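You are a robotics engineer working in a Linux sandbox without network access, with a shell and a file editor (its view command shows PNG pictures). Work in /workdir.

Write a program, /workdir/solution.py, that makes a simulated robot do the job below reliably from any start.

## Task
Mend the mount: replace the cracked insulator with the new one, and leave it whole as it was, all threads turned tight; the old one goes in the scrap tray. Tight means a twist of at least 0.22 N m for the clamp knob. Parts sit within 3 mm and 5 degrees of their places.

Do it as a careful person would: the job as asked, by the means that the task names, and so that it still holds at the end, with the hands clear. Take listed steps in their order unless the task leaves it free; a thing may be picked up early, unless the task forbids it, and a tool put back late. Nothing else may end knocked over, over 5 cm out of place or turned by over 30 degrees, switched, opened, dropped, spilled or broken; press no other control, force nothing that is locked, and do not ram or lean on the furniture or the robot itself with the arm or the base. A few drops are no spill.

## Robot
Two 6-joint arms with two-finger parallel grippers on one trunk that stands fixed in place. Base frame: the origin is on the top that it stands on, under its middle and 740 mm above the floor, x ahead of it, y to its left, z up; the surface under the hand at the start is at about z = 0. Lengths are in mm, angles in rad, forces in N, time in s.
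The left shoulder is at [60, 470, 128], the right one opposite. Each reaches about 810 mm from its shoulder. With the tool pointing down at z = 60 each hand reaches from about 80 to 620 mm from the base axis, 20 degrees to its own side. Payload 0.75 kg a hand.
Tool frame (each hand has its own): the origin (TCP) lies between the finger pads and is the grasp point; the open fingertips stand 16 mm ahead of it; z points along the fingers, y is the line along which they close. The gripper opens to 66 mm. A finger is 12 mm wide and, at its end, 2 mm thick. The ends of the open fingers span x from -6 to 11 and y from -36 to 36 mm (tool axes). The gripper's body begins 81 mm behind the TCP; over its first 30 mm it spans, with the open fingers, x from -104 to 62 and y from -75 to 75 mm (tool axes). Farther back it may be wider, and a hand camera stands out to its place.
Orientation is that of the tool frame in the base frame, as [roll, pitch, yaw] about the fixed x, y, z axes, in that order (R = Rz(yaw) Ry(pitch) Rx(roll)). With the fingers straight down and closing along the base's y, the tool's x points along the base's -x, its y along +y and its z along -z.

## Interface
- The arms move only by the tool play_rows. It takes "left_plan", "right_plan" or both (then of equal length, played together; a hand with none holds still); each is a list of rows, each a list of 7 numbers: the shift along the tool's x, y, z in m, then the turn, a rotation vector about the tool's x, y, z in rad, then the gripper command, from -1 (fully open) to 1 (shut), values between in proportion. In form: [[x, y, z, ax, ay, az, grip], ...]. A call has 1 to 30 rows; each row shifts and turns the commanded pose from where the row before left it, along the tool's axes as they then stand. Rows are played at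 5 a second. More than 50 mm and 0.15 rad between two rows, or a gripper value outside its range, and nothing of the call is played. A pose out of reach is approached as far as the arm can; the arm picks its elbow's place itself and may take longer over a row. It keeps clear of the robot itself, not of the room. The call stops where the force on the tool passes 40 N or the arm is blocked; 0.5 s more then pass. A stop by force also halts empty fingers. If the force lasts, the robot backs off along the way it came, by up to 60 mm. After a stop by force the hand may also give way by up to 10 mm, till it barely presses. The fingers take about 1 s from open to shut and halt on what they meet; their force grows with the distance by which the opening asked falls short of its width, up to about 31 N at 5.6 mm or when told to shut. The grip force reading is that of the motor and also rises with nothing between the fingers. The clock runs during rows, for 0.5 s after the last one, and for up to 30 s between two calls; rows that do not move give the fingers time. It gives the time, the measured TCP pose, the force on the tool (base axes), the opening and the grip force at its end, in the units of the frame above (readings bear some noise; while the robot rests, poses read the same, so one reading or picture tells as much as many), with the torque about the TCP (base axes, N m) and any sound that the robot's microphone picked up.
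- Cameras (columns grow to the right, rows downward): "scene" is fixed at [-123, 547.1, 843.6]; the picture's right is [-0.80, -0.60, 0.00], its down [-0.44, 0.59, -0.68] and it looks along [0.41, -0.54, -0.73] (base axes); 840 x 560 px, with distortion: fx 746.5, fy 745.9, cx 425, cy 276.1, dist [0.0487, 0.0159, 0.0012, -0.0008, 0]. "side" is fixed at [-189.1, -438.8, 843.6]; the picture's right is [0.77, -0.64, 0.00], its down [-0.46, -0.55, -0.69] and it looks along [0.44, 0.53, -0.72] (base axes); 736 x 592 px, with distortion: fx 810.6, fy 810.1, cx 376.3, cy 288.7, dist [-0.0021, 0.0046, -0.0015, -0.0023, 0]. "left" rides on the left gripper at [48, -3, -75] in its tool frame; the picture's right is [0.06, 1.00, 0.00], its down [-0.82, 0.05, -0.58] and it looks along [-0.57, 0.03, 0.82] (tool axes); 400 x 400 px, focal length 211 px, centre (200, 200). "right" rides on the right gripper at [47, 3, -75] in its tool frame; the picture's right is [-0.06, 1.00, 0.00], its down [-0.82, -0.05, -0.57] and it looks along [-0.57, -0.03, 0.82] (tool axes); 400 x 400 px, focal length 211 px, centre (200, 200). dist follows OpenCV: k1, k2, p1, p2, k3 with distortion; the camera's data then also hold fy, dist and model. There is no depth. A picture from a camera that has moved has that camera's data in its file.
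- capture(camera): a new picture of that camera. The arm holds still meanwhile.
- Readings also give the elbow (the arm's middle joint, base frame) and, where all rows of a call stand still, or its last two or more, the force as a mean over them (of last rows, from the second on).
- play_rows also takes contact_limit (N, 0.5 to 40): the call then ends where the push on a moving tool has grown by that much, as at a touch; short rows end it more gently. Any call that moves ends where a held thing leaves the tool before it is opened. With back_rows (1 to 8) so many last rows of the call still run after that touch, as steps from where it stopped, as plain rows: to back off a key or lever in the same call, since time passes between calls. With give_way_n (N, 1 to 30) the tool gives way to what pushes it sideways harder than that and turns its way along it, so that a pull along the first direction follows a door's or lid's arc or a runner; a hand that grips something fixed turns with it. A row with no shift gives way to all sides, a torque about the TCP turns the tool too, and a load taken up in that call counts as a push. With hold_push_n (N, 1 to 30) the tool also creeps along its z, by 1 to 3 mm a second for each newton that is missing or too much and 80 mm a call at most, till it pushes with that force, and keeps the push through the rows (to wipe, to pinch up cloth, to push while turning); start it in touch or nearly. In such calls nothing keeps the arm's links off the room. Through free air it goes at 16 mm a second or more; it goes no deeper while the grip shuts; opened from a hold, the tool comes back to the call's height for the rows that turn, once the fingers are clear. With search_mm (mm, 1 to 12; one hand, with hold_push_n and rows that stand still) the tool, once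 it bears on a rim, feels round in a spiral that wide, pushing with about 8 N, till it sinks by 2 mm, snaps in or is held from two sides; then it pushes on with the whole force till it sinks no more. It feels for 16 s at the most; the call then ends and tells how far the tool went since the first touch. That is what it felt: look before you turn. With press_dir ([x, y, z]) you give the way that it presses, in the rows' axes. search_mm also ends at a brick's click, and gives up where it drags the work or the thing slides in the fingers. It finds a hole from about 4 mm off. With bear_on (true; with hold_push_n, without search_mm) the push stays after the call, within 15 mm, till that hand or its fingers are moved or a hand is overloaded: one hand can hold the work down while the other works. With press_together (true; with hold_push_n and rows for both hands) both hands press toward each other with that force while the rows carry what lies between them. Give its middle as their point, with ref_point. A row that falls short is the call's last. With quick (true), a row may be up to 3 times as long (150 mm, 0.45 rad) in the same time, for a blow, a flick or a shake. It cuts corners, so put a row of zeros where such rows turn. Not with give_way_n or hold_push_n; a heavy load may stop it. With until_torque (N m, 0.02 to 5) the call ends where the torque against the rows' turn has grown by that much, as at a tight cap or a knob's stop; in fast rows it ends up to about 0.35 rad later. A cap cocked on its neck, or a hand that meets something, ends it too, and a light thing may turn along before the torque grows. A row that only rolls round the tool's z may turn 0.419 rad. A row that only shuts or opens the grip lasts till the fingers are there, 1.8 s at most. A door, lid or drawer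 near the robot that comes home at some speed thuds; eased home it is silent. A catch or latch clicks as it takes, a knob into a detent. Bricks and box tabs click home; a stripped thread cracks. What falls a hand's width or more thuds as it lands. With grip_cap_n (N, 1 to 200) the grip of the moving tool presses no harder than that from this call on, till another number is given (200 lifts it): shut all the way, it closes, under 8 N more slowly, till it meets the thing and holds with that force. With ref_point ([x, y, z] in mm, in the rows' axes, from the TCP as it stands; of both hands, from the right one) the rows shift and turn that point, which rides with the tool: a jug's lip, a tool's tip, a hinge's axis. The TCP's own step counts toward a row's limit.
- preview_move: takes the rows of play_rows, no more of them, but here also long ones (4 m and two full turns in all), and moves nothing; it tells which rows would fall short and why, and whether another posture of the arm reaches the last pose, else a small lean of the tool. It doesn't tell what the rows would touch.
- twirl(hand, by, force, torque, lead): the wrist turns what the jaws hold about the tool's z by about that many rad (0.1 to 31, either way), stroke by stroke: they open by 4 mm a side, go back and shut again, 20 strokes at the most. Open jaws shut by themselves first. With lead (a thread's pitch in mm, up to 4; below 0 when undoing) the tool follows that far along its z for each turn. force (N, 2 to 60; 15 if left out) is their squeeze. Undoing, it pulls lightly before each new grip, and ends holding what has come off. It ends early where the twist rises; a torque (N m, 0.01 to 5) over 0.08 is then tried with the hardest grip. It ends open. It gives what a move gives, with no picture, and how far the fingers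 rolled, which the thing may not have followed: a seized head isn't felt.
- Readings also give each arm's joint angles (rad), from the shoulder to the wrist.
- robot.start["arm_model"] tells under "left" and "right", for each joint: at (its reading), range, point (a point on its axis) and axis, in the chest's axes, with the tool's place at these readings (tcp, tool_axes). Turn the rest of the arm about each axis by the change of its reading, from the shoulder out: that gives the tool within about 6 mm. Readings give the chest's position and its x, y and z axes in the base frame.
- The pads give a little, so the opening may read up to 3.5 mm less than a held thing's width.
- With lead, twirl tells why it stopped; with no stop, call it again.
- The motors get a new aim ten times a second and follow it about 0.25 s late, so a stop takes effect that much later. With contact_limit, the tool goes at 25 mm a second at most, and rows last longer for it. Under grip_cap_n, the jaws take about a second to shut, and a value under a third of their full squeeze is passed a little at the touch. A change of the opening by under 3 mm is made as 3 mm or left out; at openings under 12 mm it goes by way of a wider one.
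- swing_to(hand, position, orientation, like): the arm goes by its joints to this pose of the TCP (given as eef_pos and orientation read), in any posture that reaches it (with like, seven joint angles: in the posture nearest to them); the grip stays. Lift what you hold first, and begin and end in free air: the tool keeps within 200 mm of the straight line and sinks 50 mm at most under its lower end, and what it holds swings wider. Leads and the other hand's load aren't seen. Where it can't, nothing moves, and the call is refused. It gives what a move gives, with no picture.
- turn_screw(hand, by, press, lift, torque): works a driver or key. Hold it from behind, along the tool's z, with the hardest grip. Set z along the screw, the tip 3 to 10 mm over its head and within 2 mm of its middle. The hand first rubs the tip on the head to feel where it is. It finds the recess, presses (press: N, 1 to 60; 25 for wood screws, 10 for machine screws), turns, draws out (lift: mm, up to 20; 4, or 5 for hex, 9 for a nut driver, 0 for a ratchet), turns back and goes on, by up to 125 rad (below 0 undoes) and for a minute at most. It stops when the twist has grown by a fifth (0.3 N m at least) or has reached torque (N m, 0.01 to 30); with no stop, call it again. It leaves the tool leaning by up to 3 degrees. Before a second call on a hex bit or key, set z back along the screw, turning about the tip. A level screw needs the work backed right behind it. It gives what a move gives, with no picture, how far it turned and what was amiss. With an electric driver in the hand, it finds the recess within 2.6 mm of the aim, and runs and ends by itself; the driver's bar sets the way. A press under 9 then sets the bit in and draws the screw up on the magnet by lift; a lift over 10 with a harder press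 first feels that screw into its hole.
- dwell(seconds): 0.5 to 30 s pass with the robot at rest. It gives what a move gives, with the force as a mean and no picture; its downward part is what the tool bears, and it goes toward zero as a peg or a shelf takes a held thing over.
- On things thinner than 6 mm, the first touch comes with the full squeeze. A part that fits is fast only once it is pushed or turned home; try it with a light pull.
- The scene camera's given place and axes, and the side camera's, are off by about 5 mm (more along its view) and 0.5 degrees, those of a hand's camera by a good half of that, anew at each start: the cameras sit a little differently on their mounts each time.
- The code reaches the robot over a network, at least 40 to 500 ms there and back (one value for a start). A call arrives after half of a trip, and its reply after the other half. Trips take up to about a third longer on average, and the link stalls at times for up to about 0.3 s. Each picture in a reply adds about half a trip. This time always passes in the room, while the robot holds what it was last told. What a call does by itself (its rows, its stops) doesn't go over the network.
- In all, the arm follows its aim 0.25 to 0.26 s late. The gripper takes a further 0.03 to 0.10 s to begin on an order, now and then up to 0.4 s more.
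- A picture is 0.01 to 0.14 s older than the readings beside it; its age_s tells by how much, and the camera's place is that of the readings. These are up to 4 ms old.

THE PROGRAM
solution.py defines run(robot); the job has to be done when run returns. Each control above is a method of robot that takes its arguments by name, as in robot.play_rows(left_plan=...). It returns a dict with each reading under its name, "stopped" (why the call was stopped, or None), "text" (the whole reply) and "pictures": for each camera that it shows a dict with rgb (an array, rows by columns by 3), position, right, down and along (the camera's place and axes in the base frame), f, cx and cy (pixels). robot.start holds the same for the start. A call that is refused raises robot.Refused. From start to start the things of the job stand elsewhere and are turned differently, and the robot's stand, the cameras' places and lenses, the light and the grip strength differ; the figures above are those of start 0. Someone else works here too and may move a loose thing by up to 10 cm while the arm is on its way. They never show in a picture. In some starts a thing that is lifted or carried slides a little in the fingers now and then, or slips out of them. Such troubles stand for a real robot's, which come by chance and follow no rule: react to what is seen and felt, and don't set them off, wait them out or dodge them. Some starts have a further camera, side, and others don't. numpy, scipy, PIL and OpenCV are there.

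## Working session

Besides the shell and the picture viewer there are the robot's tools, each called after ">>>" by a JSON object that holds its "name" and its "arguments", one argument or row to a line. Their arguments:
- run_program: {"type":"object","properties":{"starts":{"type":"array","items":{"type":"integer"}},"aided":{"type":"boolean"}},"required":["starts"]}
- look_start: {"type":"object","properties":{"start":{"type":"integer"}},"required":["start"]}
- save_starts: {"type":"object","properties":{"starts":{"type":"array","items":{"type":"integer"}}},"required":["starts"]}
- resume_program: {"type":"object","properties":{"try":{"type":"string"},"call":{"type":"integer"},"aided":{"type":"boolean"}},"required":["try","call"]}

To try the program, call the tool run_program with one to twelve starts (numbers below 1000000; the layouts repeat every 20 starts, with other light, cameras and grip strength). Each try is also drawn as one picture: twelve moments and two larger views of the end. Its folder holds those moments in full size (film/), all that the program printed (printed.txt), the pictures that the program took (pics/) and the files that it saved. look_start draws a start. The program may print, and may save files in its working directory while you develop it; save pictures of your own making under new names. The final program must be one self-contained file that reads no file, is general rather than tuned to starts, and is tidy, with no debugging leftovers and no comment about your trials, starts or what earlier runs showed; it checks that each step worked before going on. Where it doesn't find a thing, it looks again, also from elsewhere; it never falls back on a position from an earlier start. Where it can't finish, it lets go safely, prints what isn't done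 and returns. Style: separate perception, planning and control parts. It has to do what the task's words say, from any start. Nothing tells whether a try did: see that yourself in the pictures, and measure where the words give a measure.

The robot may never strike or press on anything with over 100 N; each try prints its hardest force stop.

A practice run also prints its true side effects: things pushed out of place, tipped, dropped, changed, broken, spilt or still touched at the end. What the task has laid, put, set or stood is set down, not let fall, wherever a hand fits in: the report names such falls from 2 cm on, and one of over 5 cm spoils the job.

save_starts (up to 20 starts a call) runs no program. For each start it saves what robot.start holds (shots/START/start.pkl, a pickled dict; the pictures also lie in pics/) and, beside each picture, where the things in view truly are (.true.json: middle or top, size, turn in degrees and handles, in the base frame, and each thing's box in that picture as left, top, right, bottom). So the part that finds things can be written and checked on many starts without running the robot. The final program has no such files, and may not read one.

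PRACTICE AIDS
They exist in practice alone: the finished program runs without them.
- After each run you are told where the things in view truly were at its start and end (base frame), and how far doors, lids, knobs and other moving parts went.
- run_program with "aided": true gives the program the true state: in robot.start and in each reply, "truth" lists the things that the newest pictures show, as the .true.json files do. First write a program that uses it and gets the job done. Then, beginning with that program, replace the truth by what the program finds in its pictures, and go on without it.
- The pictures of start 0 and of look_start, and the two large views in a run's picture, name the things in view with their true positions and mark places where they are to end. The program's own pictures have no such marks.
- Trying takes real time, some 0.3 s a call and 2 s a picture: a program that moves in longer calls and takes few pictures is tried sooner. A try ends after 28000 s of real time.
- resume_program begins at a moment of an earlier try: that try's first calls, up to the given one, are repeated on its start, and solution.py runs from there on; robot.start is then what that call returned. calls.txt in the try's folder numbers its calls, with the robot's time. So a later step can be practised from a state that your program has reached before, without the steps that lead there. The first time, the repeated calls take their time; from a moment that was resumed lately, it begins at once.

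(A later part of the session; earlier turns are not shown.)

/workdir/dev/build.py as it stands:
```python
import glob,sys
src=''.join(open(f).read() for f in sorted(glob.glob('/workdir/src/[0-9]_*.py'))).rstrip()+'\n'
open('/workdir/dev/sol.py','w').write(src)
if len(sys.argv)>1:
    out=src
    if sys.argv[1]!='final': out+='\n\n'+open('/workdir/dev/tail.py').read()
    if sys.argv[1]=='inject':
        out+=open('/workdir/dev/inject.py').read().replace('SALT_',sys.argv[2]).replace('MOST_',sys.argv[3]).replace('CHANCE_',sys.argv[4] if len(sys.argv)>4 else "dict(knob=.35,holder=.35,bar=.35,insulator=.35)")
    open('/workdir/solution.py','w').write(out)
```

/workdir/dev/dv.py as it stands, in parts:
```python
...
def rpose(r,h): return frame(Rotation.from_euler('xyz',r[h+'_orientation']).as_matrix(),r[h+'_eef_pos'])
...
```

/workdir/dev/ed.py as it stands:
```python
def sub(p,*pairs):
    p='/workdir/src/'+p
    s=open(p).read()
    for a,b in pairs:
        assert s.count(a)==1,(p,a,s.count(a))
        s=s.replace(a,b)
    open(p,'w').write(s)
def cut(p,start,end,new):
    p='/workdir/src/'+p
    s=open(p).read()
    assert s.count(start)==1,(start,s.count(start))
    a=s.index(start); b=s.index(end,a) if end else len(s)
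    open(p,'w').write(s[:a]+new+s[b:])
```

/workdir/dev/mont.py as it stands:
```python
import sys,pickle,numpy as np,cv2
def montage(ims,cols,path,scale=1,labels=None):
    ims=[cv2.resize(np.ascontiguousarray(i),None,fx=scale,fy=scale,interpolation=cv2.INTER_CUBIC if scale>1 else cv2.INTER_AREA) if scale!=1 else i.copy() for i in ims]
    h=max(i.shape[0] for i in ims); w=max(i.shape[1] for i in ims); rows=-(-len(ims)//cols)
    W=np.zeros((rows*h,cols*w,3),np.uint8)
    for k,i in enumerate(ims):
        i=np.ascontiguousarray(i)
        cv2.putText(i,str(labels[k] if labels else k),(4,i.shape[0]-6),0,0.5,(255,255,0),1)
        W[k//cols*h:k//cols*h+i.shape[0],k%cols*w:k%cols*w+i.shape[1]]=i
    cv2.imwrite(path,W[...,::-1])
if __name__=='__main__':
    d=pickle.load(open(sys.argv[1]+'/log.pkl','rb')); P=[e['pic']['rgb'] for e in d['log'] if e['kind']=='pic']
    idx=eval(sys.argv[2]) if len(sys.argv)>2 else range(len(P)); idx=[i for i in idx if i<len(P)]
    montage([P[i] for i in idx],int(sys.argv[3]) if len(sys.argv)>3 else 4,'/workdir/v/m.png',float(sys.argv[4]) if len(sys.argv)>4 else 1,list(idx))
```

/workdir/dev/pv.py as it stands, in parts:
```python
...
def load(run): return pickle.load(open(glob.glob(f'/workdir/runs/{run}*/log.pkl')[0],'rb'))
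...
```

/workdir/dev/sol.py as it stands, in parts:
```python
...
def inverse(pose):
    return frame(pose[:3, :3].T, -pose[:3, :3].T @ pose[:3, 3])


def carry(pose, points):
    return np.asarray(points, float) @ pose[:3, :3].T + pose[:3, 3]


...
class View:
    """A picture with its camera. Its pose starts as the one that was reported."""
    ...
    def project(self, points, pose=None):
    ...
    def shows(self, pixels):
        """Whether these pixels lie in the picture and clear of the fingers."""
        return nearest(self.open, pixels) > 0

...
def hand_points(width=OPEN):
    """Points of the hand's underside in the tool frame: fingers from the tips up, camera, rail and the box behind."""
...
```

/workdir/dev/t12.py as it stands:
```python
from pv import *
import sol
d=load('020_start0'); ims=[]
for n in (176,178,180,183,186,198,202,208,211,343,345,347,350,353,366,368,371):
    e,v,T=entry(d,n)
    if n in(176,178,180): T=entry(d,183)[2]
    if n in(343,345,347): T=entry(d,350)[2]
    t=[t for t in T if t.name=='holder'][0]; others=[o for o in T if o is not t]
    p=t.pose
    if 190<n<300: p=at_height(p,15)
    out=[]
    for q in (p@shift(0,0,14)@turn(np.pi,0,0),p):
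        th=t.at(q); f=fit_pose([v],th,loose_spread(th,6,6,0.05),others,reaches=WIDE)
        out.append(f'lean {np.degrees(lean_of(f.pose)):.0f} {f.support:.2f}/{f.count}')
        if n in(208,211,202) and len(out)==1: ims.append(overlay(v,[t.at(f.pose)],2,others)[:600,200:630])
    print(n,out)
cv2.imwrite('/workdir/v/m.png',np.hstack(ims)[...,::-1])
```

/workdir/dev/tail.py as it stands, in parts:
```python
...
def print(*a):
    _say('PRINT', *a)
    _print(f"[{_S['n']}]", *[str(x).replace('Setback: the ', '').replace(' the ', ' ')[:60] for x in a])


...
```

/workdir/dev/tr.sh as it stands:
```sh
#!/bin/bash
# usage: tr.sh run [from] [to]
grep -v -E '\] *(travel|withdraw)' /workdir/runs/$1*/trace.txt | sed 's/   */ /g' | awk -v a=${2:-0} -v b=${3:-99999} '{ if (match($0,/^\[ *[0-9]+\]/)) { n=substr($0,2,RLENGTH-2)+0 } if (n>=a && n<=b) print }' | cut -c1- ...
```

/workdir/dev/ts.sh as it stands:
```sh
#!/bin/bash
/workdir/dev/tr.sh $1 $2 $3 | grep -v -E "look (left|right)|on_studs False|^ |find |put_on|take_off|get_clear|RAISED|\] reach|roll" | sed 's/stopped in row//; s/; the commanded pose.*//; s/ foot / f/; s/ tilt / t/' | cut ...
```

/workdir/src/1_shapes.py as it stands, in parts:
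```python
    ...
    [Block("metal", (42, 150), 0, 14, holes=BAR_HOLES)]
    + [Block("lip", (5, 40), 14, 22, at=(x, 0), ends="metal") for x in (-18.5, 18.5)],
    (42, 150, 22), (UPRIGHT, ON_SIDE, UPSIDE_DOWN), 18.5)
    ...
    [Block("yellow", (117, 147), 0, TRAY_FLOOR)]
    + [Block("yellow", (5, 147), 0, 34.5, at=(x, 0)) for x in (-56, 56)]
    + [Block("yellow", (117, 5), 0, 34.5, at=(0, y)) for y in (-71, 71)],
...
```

View /workdir/v/m.png

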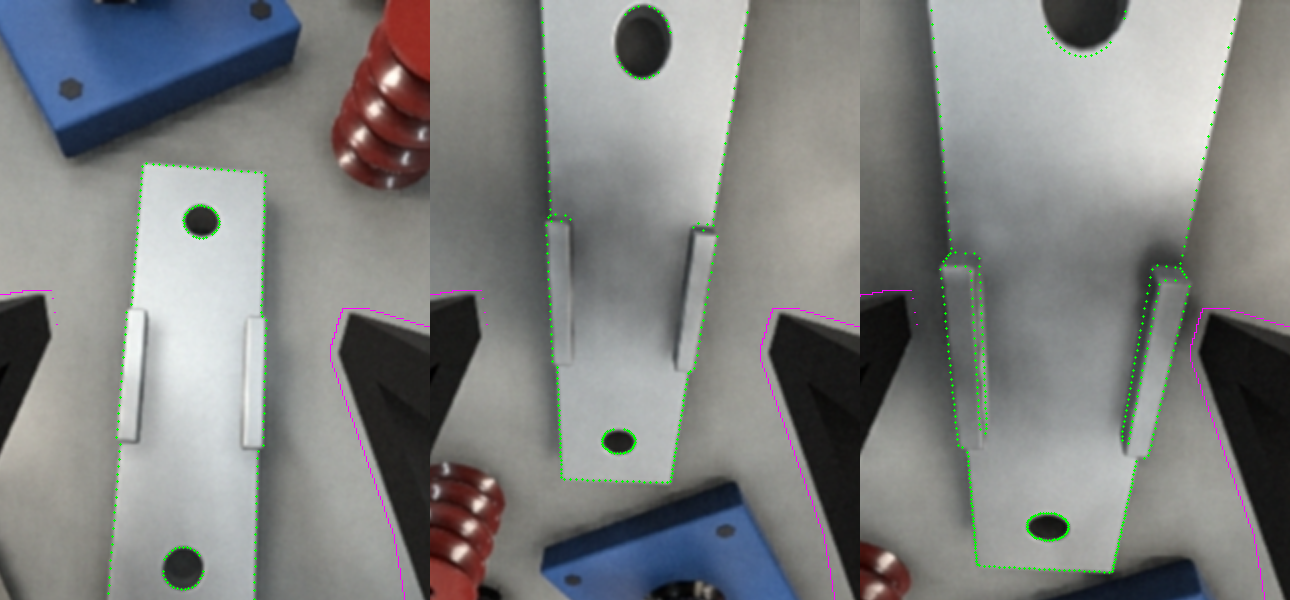

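```bash
cd /workdir/dev && python - <<'E'
from ed import *
sub('1_shapes.py',('at=(x, 0), ends="metal")','at=(x, 0))'))
E
python build.py && python t12.py
```

```text
176 ['lean 6 0.77/85', 'lean 174 0.92/81']
178 ['lean 11 0.95/122', 'lean 169 0.95/99']
180 ['lean 9 0.75/98', 'lean 169 0.86/88']
183 ['lean 11 0.93/208', 'lean 169 0.88/142']
186 ['lean 10 0.87/285', 'lean 170 0.77/186']
198 ['lean 1 0.91/226', 'lean 180 0.90/165']
202 ['lean 0 0.94/261', 'lean 180 0.86/185']
208 ['lean 0 0.90/227', 'lean 180 0.84/158']
211 ['lean 0 0.83/276', 'lean 180 0.74/180']
343 ['lean 1 0.83/106', 'lean 179 1.00/106']
345 ['lean 2 0.82/124', 'lean 179 0.96/122']
347 ['lean 0 0.75/125', 'lean 162 0.64/89']
350 ['lean 1 0.63/163', 'lean 179 1.00/192']
353 ['lean 0 0.61/207', 'lean 180 1.00/245']
366 ['lean 1 0.57/140', 'lean 180 0.92/165']
368 ['lean 1 0.68/196', 'lean 180 1.00/222']
371 ['lean 1 0.65/277', 'lean 179 0.92/293']
```

```bash
cd /workdir && dev/ts.sh 020_start19 206 255 | grep -v "GRIP None"; dev/ts.sh 020_start19 322 345 | uniq; dev/ts.sh 020_start19 468 503 | uniq
```

```text
[207] PRINT DROP cracked insulator row 9
[208] PRINT Setback: the cracked insulator slipped out of the fingers.
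[210] scrap cracked insulator scrap tray
[212] spot cracked insulator True (124.6 -104.2 20.5 yaw -44 lean 90.0) TRUE 108.3 -119.9 f-7.0 t90 yaw -46.0
[216] EXAMINE cracked insulator True (125.5 -105.4 20.5 yaw -47 lean 90.0) middle [109.1 -120.8 20.5] TRUE 108.3 -119.9 f-7.0 t90 yaw -46.0
[216] GRIP (66.0, '(109.1 -120.8 24.5 yaw 43 lean 180.0)')
[216] GRIP (66.0, '(108.4 -120.0 24.3 yaw -47 lean 165.0)')
[216] pick right cracked insulator
[216] GRIP (66.0, '(109.1 -120.8 24.5 yaw 43 lean 180.0)')
[218] confirm True insulator 0.73/138 d 0.4 -0.8 -0.6 | -0.1 -0.1 -0.0 (126.2 -105.3 19.7 yaw -47 lean 89.9) TRUE 108.3 -119.9 f-7.0 t90 yaw -46.0
[221] confirm True insulator 0.72/219 d -0.0 -0.3 0.7 | -1.2 0.3 0.0 (125.6 -105.7 20.2 yaw -47 lean 88.8) TRUE 108.3 -119.9 f-7.0 t90 yaw -46.0
[225] park right
[227] set_down right (132.5 -140.0 20.5 yaw -0 lean 90.0)
[229] press (109.7 -140.2 22.9 yaw 0 lean 179.5) e -0.0 0.5 1.0 | 0.4 0.1 -0.1 F -0 -7 7 w 38.6
[233] confirm True insulator 0.67/125 d 9.0 -3.2 -2.2 | 1.1 1.7 -0.0 (134.6 -148.5 17.2 yaw 92 lean 91.1) TRUE 109.1 -147.9 f-2.0 t90 yaw -90.0
[233] GRIP (66.0, '(109.2 -149.2 19.6 yaw -178 lean 133.9)')
[233] pick right cracked insulator
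[233] GRIP (66.0, '(109.2 -149.2 19.6 yaw -178 lean 133.9)')
[237] confirm True insulator 0.82/97 d 1.3 0.0 3.5 | -0.4 -2.6 -0.0 (131.2 -149.9 20.5 yaw -91 lean 89.6) TRUE 109.1 -147.9 f-2.0 t90 yaw -90.0
[240] confirm True insulator 0.79/144 d 0.4 1.1 0.8 | -0.2 0.3 0.0 (130.4 -150.4 21.5 yaw -88 lean 89.8) TRUE 109.1 -147.9 f-2.0 t90 yaw -90.0
[250] park right
[255] set_down right (110.0 -152.0 0.0 yaw -91 lean 0.0)
[323] on_studs True insulator 0.98/46 d -0.3 -0.2 -0.3 | 0.1 0.0 -0.0 (129.2 -8.0 15.0 yaw -0 lean 0.0) TRUE 129.2 -8.0 f15.0 t0 yaw -90.0
[323] GRIP None
[323] pick left feed bar
[326] confirm False bar 0.52/98 d -6.2 -0.0 0.4 | 0.0 0.0 0.1 (65.7 281.3 1.6 yaw -60 lean 0.4) TRUE 8.1 253.9 f0.0 t0 yaw -149.0
[326] PRINT Setback: the feed bar is not where it was.
[332] spot feed bar True (8.9 251.5 -9.4 yaw -60 lean 7.0) TRUE 8.1 253.9 f0.0 t0 yaw -149.0
[336] EXAMINE feed bar True (8.3 254.9 -1.1 yaw -60 lean 12.3) middle [8.8 254.2 2.8] TRUE 8.1 253.9 f0.0 t0 yaw -149.0
[336] GRIP None
[336] pick left feed bar
[336] GRIP None
[336] shove left feed bar
[339] confirm True bar 0.89/64 d -0.1 -0.0 -1.4 | 1.5 -1.3 0.9 (8.1 255.2 -2.5 yaw -60 lean 11.0) TRUE 8.1 253.9 f0.0 t0 yaw -149.0
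[342] press (-44.3 224.0 18.0 yaw -60 lean 180.0) e -1.7 -3.0 4.2 | -0.6 0.5 -0.1 F -4 -7 -1 w 0.0
[342] PRINT Setback: the feed bar had to be pushed free.
[469] PRINT DROP holder row 5
[470] PRINT Setback: the holder slipped out of the fingers.
[474] spot holder True (242.4 95.4 75.0 yaw -86 lean 90.0) TRUE 213.4 163.4 f-6.0 t173 yaw -21.0
[478] EXAMINE holder False (242.4 95.4 75.0 yaw -86 lean 90.0) middle [231.4 94.6 75.0] TRUE 213.4 163.4 f-6.0 t173 yaw -21.0
[480] spot holder True (86.5 185.7 76.4 yaw 85 lean 94.3) TRUE 213.4 163.4 f-6.0 t173 yaw -21.0
[484] EXAMINE holder False (86.5 185.7 76.4 yaw 85 lean 94.3) middle [75.9 182.9 75.6] TRUE 213.4 163.4 f-6.0 t173 yaw -21.0
[484] DETOUR (-87.1 144.4 236.1 yaw 13 lean 178.5) (386.0 265.1 236.1 yaw -33 lean 180.0) (386.0 265.1 236.1 yaw -161 lean 180.0)
[488] spot holder False (86.5 185.7 76.4 yaw 85 lean 94.3) TRUE 213.4 163.4 f-6.0 t173 yaw -21.0
[491] spot holder True (34.7 -13.3 75.0 yaw 43 lean 90.0) TRUE 213.4 163.4 f-6.0 t173 yaw -21.0
[495] EXAMINE holder False (34.7 -13.3 75.0 yaw 43 lean 90.0) middle [42.3 -21.4 75.0] TRUE 213.4 163.4 f-6.0 t173 yaw -21.0
[495] spot holder True (205.3 166.1 26.5 yaw -112 lean 173.2) TRUE 213.4 163.4 f-6.0 t173 yaw -21.0
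[500] EXAMINE holder True (215.4 163.3 29.8 yaw -112 lean 172.4) middle [213.9 163.0 18.9] TRUE 213.4 163.4 f-6.0 t173 yaw -21.0
[500] GRIP None
[500] pick left holder
[500] GRIP None
[500] shove left holder
[500] PRINT Stopped: the holder lies where the fingers cannot get at it. Not done: put on the holder; screw the right knob tight; screw the left knob tight; see that the 
[500] give_up
[503] PRINT calls 503 cpu 397
```

```bash
cd /workdir/dev && cat > t13.py <<'E'
from dv import *
import sys
C=[]
for s in range(40):
    st=pickle.load(open(f'/workdir/shots/{s}/start.pkl','rb'))
    for cam in ('scene','side'):
        if cam not in st['pictures']: continue
        for h in ('left','right'):
            p=rpose(st,h); pic=st['pictures'][cam]; eye=np.array(pic['position'])
            c=carry(p,(0,0,-90)); l=carry(inverse(p),eye)-(0,0,-90); dist=np.linalg.norm(l); l/=dist
            C.append((s,cam,h,l,dist,p,c))
def best(f,k):
    out=[]
    for s,cam,h,l,dist,p,c in sorted(C,key=lambda x:-f(x[3])):
        st=pickle.load(open(f'/workdir/shots/{s}/start.pkl','rb')); v=View(st['pictures'][cam])
        if v.shows(v.project(carry(p,[(0,0,0),(0,0,-170)]))).all() and s%20 not in [o[0]%20 for o in out]: out.append((s,v,p,c,dist,l))
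        if len(out)==k: return out
ims=[]
for s,v,p,c,dist,l in best(lambda l:abs(l[1]),3)+best(lambda l:l[0],3):
    z=430/300*dist/v.focal[0]; print(s,l.round(2))
    im=cv2.resize(np.clip(255*(v.colour/255)**.55,0,255).astype(np.uint8),None,fx=z,fy=z,interpolation=cv2.INTER_CUBIC)
    for u in v.project(carry(p,hand_points())): cv2.circle(im,tuple(int(x) for x in (u+.5)*z),1,(0,255,0),-1)
    for u in v.project(carry(p,[(x,y,zz) for x,y,zz in [(-106,28,-130),(-106,-28,-130),(0,0,-200)]])): cv2.circle(im,tuple(int(x) for x in (u+.5)*z),2,(255,0,0),-1)
    c=(v.project(c)*z).astype(int); ims.append(np.pad(im,((300,300),(300,300),(0,0)))[c[1]+300-215:c[1]+300+215,c[0]+300-215:c[0]+300+215])
cv2.imwrite('/workdir/v/m.png',np.vstack([np.hstack(ims[:3]),np.hstack(ims[3:])])[...,::-1])
E
python t13.py
```

```text
37 [ 0.31  0.91 -0.28]
34 [ 0.4  -0.82 -0.42]
25 [ 0.55  0.81 -0.2 ]
36 [ 0.96 -0.04 -0.27]
25 [ 0.93  0.17 -0.34]
39 [ 0.92  0.19 -0.35]
```

View /workdir/v/m.png

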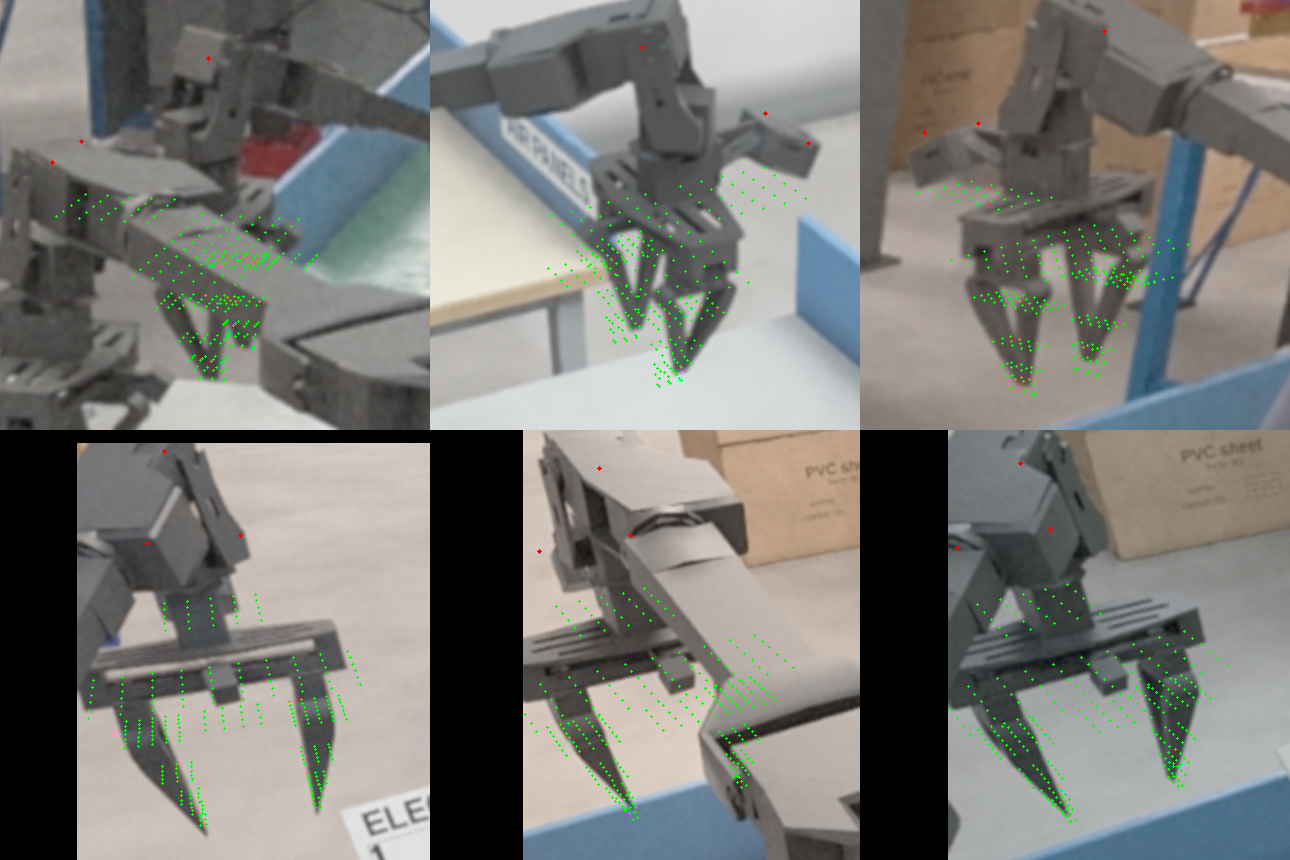

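```bash
cd /workdir && wc -l src/*.py && cat src/0_head.py src/1_shapes.py
```

```text
   209 src/0_head.py
   244 src/1_shapes.py
   381 src/2_perception.py
   228 src/3_observer.py
   267 src/4_planning.py
   198 src/5_control.py
   576 src/6_job.py
  2103 total
"""Replace the cracked insulator of the electrode mount.

The mount is a plate with two studs. Each stud bears an insulator, both pass
through the feed bar and the holder, and a knob clamps each of them.

Parts of this file: geometry, shapes, perception, planning, control, the job.
Lengths are in mm and angles in rad. Poses are 4 x 4 matrices in the base frame.
"""
from collections import namedtuple
from functools import partial

import cv2
import numpy as np
from scipy import ndimage
from scipy.optimize import least_squares
from scipy.spatial.transform import Rotation


# =============================================================================
# Geometry
# =============================================================================

def rotation(vector):
    return cv2.Rodrigues(np.asarray(vector, float))[0]


def rotation_vector(matrix):
    return Rotation.from_matrix(matrix).as_rotvec()


def squared_up(axes):
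    """The rotation whose columns are nearest to these three axes."""
    u, _, v = np.linalg.svd(np.array(axes, float).T)
    return u @ v


def frame(axes, origin):
    pose = np.eye(4)
    pose[:3, :3], pose[:3, 3] = axes, origin
    return pose


def shift(x, y, z):
    return frame(np.eye(3), (x, y, z))


def turn(x, y, z):
    return frame(rotation((x, y, z)), (0, 0, 0))


def upright(x, y, z, yaw=0.0):
    return frame(rotation((0, 0, yaw)), (x, y, z))


def inverse(pose):
    return frame(pose[:3, :3].T, -pose[:3, :3].T @ pose[:3, 3])


def carry(pose, points):
    return np.asarray(points, float) @ pose[:3, :3].T + pose[:3, 3]


def from_twist(twist):
    return frame(rotation(twist[3:]), twist[:3])


def to_twist(pose):
    return np.r_[pose[:3, 3], rotation_vector(pose[:3, :3])]


def nudged(pose, twist):
    """The pose shifted and turned about its own origin, along the base axes."""
    return frame(rotation(twist[3:]) @ pose[:3, :3], pose[:3, 3] + twist[:3])


def between(start, end, share):
    """The pose at that share of the straight way from start to end."""
    return start @ from_twist(share * to_twist(inverse(start) @ end))


def yaw_of(pose):
    return np.arctan2(pose[1, 0], pose[0, 0])


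def lean_of(pose):
    return np.arccos(np.clip(pose[2, 2], -1, 1))


def wrapped(angle, period=2 * np.pi):
    return (angle + period / 2) % period - period / 2


def heading(angle):
    return np.array([np.cos(angle), np.sin(angle), 0.0])


def apart(first, second):
    """Level distance between two poses."""
    return np.linalg.norm(first[:2, 3] - second[:2, 3])


def unit(vectors):
    return vectors / (np.linalg.norm(vectors, axis=-1, keepdims=True) + 1e-12)


def spread(*deviations):
    """A covariance matrix with these standard deviations."""
    return np.diag(np.square(np.hstack(deviations).astype(float)))


def in_own_axes(covariance, pose):
    """The covariance of a pose's shift and turn, restated from the axes that it is given in to its own."""
    axes = np.kron(np.eye(2), pose[:3, :3].T)
    return axes @ covariance @ axes.T


FINGERS_DOWN = turn(0, np.pi, 0)


def hand_down(x, y, z, yaw):
    return upright(x, y, z, yaw) @ FINGERS_DOWN


def tilt_of(hand):
    """How far the fingers are from pointing straight down."""
    return np.pi - lean_of(hand)


def hand_yaw(pose):
    """The yaw of a hand whose fingers close along a level line, however it is pitched."""
    return np.arctan2(-pose[0, 1], pose[1, 1])


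def raised(pose, by):
    return shift(0, 0, by) @ pose


def at_height(pose, z):
    return raised(pose, z - pose[2, 3])


class Chain:
    """The joints of one arm, as the robot's own model has them."""

    REACH, NEAREST, MOST_SPIN = 585.0, 145.0, 2.85

    def __init__(self, model, chest):
        moving = [number for number, (low, high) in enumerate(model["range"]) if high > low]
        self.rest = np.array(model["at"])[moving]
        self.pivots = np.array(model["point"])[moving] + chest
        self.axes = unit(np.array(model["axis"])[moving])
        self.tool = frame(squared_up(model["tool_axes"]), np.array(model["tcp"]) + chest)
        self.shoulder = self.pivots[1]
        self.hand_length = np.linalg.norm(self.tool[:3, 3] - self.pivots[4])

    def forward(self, joints):
        """The tool's pose, and how it moves with each joint."""
        pose, axes, pivots = np.eye(4), [], []
        for axis, pivot, angle in zip(self.axes, self.pivots, joints - self.rest):
            axes.append(pose[:3, :3] @ axis)
            pivots.append(carry(pose, pivot))
            turned = rotation(axis * angle)
            pose = pose @ frame(turned, pivot - turned @ pivot)
        pose = pose @ self.tool
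        return pose, np.c_[np.cross(axes, pose[:3, 3] - pivots), axes].T

    def solve(self, goal):
        """The joint angles for a pose, with the elbow up and the wrist not flipped."""
        joints = self.rest.copy()
        joints[0] = self.bearing(goal[:3, 3]) * np.sign(self.axes[0, 2])
        joints[5] = -self.spin(goal[:3, 3], hand_yaw(goal)) * np.sign(self.axes[5] @ self.tool[:3, 2])
        for _ in range(40):
            pose, slopes = self.forward(joints)
            miss = np.r_[goal[:3, 3] - pose[:3, 3], rotation_vector(goal[:3, :3] @ pose[:3, :3].T)]
            step = np.linalg.lstsq(slopes, miss, rcond=None)[0]
            joints += step / max(1, abs(step).max() / 0.3)
            if abs(step).max() < 1e-4:
                break
        return joints

    def bearing(self, points):
        return np.arctan2(points[..., 1] - self.shoulder[1], points[..., 0] - self.shoulder[0])

    def spin(self, points, yaw):
        """How far the last joint has to roll for a hand at these points to have this yaw."""
        return wrapped(yaw - self.bearing(points))

    def slack(self, points, fingers=(0, 0, -1)):
        """How far within the arm's reach these places of the TCP are; below 0 they are out of it."""
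        wrist = points - self.hand_length * np.asarray(fingers) - self.shoulder
        return np.minimum(self.REACH - np.linalg.norm(wrist, axis=-1),
                          np.linalg.norm(wrist[..., :2], axis=-1) - self.NEAREST)

    def lifted(self, pose, z):
        """The pose raised to this height, or as near to it as the arm reaches."""
        wrist = pose[:3, 3] - self.hand_length * pose[:3, 2] - self.shoulder
        headroom = np.sqrt(max(0, self.REACH ** 2 - wrist[:2] @ wrist[:2])) - wrist[2]
        return raised(pose, max(0, min(z - pose[2, 3], headroom)))

    def can_take(self, pose):
        """Whether the hand gets to this pose, with the wrist neither at a stop nor nearly straight."""
        if self.slack(pose[:3, 3], pose[:3, 2]) < 0:
            return False
        if tilt_of(pose) < 0.1:
            return abs(self.spin(pose[:3, 3], hand_yaw(pose))) < self.MOST_SPIN
        twist, bend, spin = self.solve(pose)[3:]
        return abs(twist) < 1.2 and 0.5 < bend < 2.0 and abs(spin) < self.MOST_SPIN


# =============================================================================
# Shapes: what the things look like, each with its origin under its middle
# =============================================================================

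# Colour of each stuff beside the bench: red over green, green over blue, brightness.
TINTS = {
    "bench": (0.0, 0.0, 0.0), "blue": (-0.10, -0.22, -0.09), "label": (0.0, 0.0, 0.04),
    "bolt": (-0.02, -0.07, -0.18), "brass": (0.0, 0.10, -0.04), "copper": (0.22, 0.11, -0.05),
    "red": (0.35, 0.0, -0.15), "black": (0.0, 0.0, -0.22), "metal": (0.0, 0.0, 0.02),
    "yellow": (0.10, 0.32, -0.02), "shade": (0.0, 0.0, -0.28), "glaze": (0.0, 0.0, 0.0), "lip": (0.0, 0.0, -0.02),
}
STUFFS = list(TINTS)
GLAZE = STUFFS.index("glaze")   # mirrors the lamps, so it may have any tint
TINT_TABLE = np.array(list(TINTS.values()))
GLARE_TABLE = np.array(list({**TINTS, "copper": (0.04, 0.07, 0.06)}.values()))   # where a lamp shines back


def circle_span(origin, rays, centre, radius, taper=0.0):
    """Where rays enter and leave an upright, endless cylinder or cone with this radius at their origin's height."""
    offset, growth = origin[:2] - centre, taper * rays[:, 2]
    a = (rays[:, :2] ** 2).sum(1) - growth ** 2 + 1e-12
    b = rays[:, :2] @ offset - radius * growth
    square = b * b - a * (offset @ offset - radius ** 2)
    root = np.sqrt(np.maximum(square, 0))
    enter, leave = np.where(square > 0, (-b - root) / a, np.inf), (-b + root) / a
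    return np.where((a < 0) & (growth < 0), -np.inf, enter), np.where((a < 0) & (growth > 0), np.inf, leave)


def slab_span(origin, rays, low, high):
    """Where rays enter and leave the space between two values of one coordinate."""
    rays = np.where(abs(rays) < 1e-9, 1e-9, rays)
    first, second = (low - origin) / rays, (high - origin) / rays
    return np.minimum(first, second), np.maximum(first, second)


def ring(centre, radius, z, step):
    count = max(10, int(2 * np.pi * radius / step))
    angles = np.arange(count) * 2 * np.pi / count
    cos, sin, zero = np.cos(angles), np.sin(angles), np.zeros(count)
    return np.c_[centre[0] + radius * cos, centre[1] + radius * sin, zero + z], np.c_[-sin, cos, zero]


def line(start, end, step):
    start, end = np.asarray(start, float), np.asarray(end, float)
    count = max(1, int(np.linalg.norm(end - start) / step))
    shares = (np.arange(count)[:, None] + 0.5) / count
    return start + shares * (end - start), np.tile(unit(end - start), (count, 1))


def sheet(x_span, y_span, z, step=9.0):
    """Points that cover a rectangle."""
    xs, ys = (np.linspace(low, high, 2 + int((high - low) / step)) for low, high in (x_span, y_span))
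    return np.array([(x, y, z) for x in xs for y in ys])


class Prism:
    """An upright solid with holes through it. Only a crisp one has edges to measure."""

    def __init__(self, stuff, low, high, at=(0, 0), holes=(), crisp=True, ends=None):
        self.stuff, self.ends, self.low, self.high = STUFFS.index(stuff), STUFFS.index(ends or stuff), low, high
        self.at, self.holes, self.crisp = np.array(at, float), holes, crisp

    def hit(self, origin, rays):
        """How far along each ray it is met, and the stuff seen there."""
        side_in, side_out = self.span(origin, rays)
        cap_in, cap_out = slab_span(origin[2], rays[:, 2], self.low, self.high)
        enter, leave = np.maximum(side_in, cap_in), np.minimum(side_out, cap_out)
        depth = np.where((enter < leave) & (enter > 0), enter, np.inf)
        stuff = np.where(cap_in > side_in, self.ends, self.stuff)
        for centre in self.holes:
            hole_in, hole_out = circle_span(origin, rays, np.array(centre), HOLE_RADIUS)
            inside = (hole_in < depth) & (depth < hole_out)
            depth = np.where(inside, np.where(hole_out < leave, hole_out, np.inf), depth)
            stuff[inside] = STUFFS.index("shade")
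        return depth, stuff

    def edges(self, eye, step):
        """Points and tangents of the lines that may show as edges from the eye."""
        face = self.high if eye[2] > self.high else self.low
        rims = [ring(centre, HOLE_RADIUS, face, step / 2) for centre in self.holes]
        return rims + self.outline(eye, step)

    def skin(self):
        """Points on its faces, but for those round its holes."""
        levels = np.linspace(self.low, self.high, 2 + int((self.high - self.low) / 15))
        points = np.vstack([self.section(z) for z in levels])
        for centre in self.holes:
            points = points[np.linalg.norm(points[:, :2] - centre, axis=1) > 2 * HOLE_RADIUS]
        return points


class Block(Prism):
    def __init__(self, stuff, size, low, high, **more):
        super().__init__(stuff, low, high, **more)
        self.half = np.array(size) / 2

    def span(self, origin, rays):
        enter, leave = slab_span(origin[:2], rays[:, :2], self.at - self.half, self.at + self.half)
        return enter.max(1), leave.min(1)

    def section(self, z):
        return sheet(*np.c_[self.at - self.half, self.at + self.half], z)

    def outline(self, eye, step):
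        corners = self.at + self.half * np.array([(-1, -1), (1, -1), (1, 1), (-1, 1)])
        levels = (self.low, self.high) if self.high - self.low > 1 else (self.high,)
        lines = [line((*corners[k - 1], z), (*corners[k], z), step) for k in range(4) for z in levels]
        return lines + [line((*corner, self.low), (*corner, self.high), step) for corner in corners]


class Post(Prism):
    """A cylinder, or a cone whose radius grows by taper with the height."""

    def __init__(self, stuff, radius, low, high, taper=0.0, **more):
        super().__init__(stuff, low, high, **more)
        self.radius, self.taper = radius, taper

    def radius_at(self, z):
        return self.radius + self.taper * (z - self.low)

    def span(self, origin, rays):
        return circle_span(origin, rays, self.at, self.radius_at(origin[2]), self.taper)

    def section(self, z):
        return ring(self.at, self.radius_at(z), z, 5)[0]

    def outline(self, eye, step):
        levels = (self.low, self.high) if self.high - self.low > 1 else (self.high,)
        lines = [ring(self.at, self.radius_at(z), z, min(step, self.radius / 3)) for z in levels]
        offset = eye[:2] - self.at
        if np.linalg.norm(offset) > abs(self.radius_at(eye[2])) and len(levels) > 1:
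            for side in (-1, 1):
                way = heading(np.arctan2(offset[1], offset[0])
                              + side * np.arccos(self.radius_at(eye[2]) / np.linalg.norm(offset)))
                lines.append(line(*(np.r_[self.at, z] + self.radius_at(z) * way for z in levels), step))
        return lines


class Shape:
    """A thing's solids and its size: across (x), along (y) and upward (z).

    Rests are the angles about x at which it may lie, grip_z is the height of the TCP when it is held upright.
    """

    def __init__(self, solids, size, rests=(0,), grip_z=None, is_round=False):
        self.solids, self.size, self.rests, self.grip_z, self.is_round = solids, np.array(size), rests, grip_z, is_round
        self.middle = np.array([0, 0, size[2] / 2])
        self.skin = np.unique(np.vstack([solid.skin() for solid in solids]).round(2), axis=0)
        self.radius = np.linalg.norm(self.skin - self.middle, axis=1).max() + 1

    def grounded(self, pose):
        """The pose shifted till its middle is over the origin and its lowest point at z = 0."""
        return shift(*-carry(pose, self.middle)[:2], -carry(pose, self.skin)[:, 2].min()) @ pose


HOLE_RADIUS = 5.9
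RIB, GROOVE = 20.5, 14.6   # radii of an insulator
STUD_PLACES = (-55.0, 55.0)
BAR_HOLES = [(0, y) for y in STUD_PLACES]
PLATE_TOP, BAR_SEAT, HOLDER_SEAT, KNOB_SEAT, STUD_TOP = 15.0, 60.0, 68.0, 82.0, 90.5
TRAY_FLOOR = 4.0
UPRIGHT, ON_SIDE, UPSIDE_DOWN = 0.0, np.pi / 2, np.pi


def insulator(stuff):
    levels, radii = np.linspace(0, 45, 9), np.resize((RIB, GROOVE), 9)
    tapers = np.diff(radii) / np.diff(levels)
    cones = [Post(stuff, *sizes, holes=[(0, 0)], ends="glaze") for sizes in zip(radii, levels, levels[1:], tapers)]
    return Shape(cones, (41, 41, 45), (UPRIGHT, ON_SIDE), 43.0, True)


PLATE = Shape(
    [Block("blue", (100, 220), 0, PLATE_TOP), Block("label", (13, 61), PLATE_TOP, 15.2, at=(-40, 0))]
    + [Post("bolt", 3.7, PLATE_TOP, 15.4, at=(x, y)) for x in (-38, 38) for y in (-98, 98)]
    + [Post("brass", 5.0, PLATE_TOP, STUD_TOP - 0.7, at=(0, y)) for y in STUD_PLACES],
    (100, 220, PLATE_TOP))
SOUND_INSULATOR, CRACKED_INSULATOR = insulator("red"), insulator("black")
BAR = Shape([Block("copper", (30, 170), 0, 8, holes=BAR_HOLES)], (30, 170, 8), (UPRIGHT,), 17.5)
HOLDER = Shape(
    [Block("metal", (42, 150), 0, 14, holes=BAR_HOLES)]
    + [Block("lip", (5, 40), 14, 22, at=(x, 0)) for x in (-18.5, 18.5)],
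    (42, 150, 22), (UPRIGHT, ON_SIDE, UPSIDE_DOWN), 18.5)
KNOB = Shape([Post("black", 17.7, 10, 24), Post("black", 10.0, 0, 10, crisp=False)],
             (36, 36, 24), (UPRIGHT, ON_SIDE, UPSIDE_DOWN), 22.0, True)
TRAY = Shape(
    [Block("yellow", (117, 147), 0, TRAY_FLOOR)]
    + [Block("yellow", (5, 147), 0, 34.5, at=(x, 0)) for x in (-56, 56)]
    + [Block("yellow", (117, 5), 0, 34.5, at=(0, y)) for y in (-71, 71)],
    (120, 150, 35))


class Thing:
    """A thing on the bench, and where it is believed to be."""

    def __init__(self, name, shape, pose=None):
        self.name, self.shape, self.pose = name, shape, np.eye(4) if pose is None else pose
        self.seat = None         # its pose on the mount, if it is a part of it
        self.mounted = False     # it is on the studs
        self.lost = False        # it is no longer at its pose
        self.last_grasp = None   # how a long part was held when it came off

    def at(self, pose):
        return Thing(self.name, self.shape, pose)

    def middle(self):
        return carry(self.pose, self.shape.middle)

    def skin(self):
        return carry(self.pose, self.shape.skin)

    def top(self):
        return self.skin()[:, 2].max()

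    def bottom(self):
        return self.skin()[:, 2].min()


def first_hit(things, eye, rays):
    """For each ray: how far it gets, the stuff that it meets and the number of the thing (-1: none)."""
    depth, ways = np.full(len(rays), np.inf), unit(rays)
    stuff, owner = np.zeros(len(rays), int), np.full(len(rays), -1)
    for number, thing in enumerate(things):
        near = np.flatnonzero(np.linalg.norm(np.cross(ways, thing.middle() - eye), axis=1) < thing.shape.radius)
        local_eye, local_rays = carry(inverse(thing.pose), eye), rays[near] @ thing.pose[:3, :3]
        for solid in thing.shape.solids if len(near) else []:
            met, seen = solid.hit(local_eye, local_rays)
            nearer = met < depth[near]
            depth[near[nearer]], stuff[near[nearer]], owner[near[nearer]] = met[nearer], seen[nearer], number
    return depth, stuff, owner


def heights_at(things, places):
    """How high these things stand at some level places that are near each other."""
    sky = np.r_[places[:, :2].mean(0), 1e6]
    depth = first_hit(things, sky, np.c_[places[:, :2], np.zeros(len(places))] - sky)[0]
    return (1 - np.minimum(depth, 1)) * sky[2]


def finger_outline(side, width):
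    """Corners of a finger in the tool frame, as its camera sees it: back, tip, tip, root."""
    corners = np.array([(13.7, 14.9, -14), (7.4, 2.7, 16), (7.4, 0, 16), (-2.1, 0, 16), (-14.5, 2.9, -24)])
    return (corners + (0, width / 2, 0)) * (1, side, 1)
```

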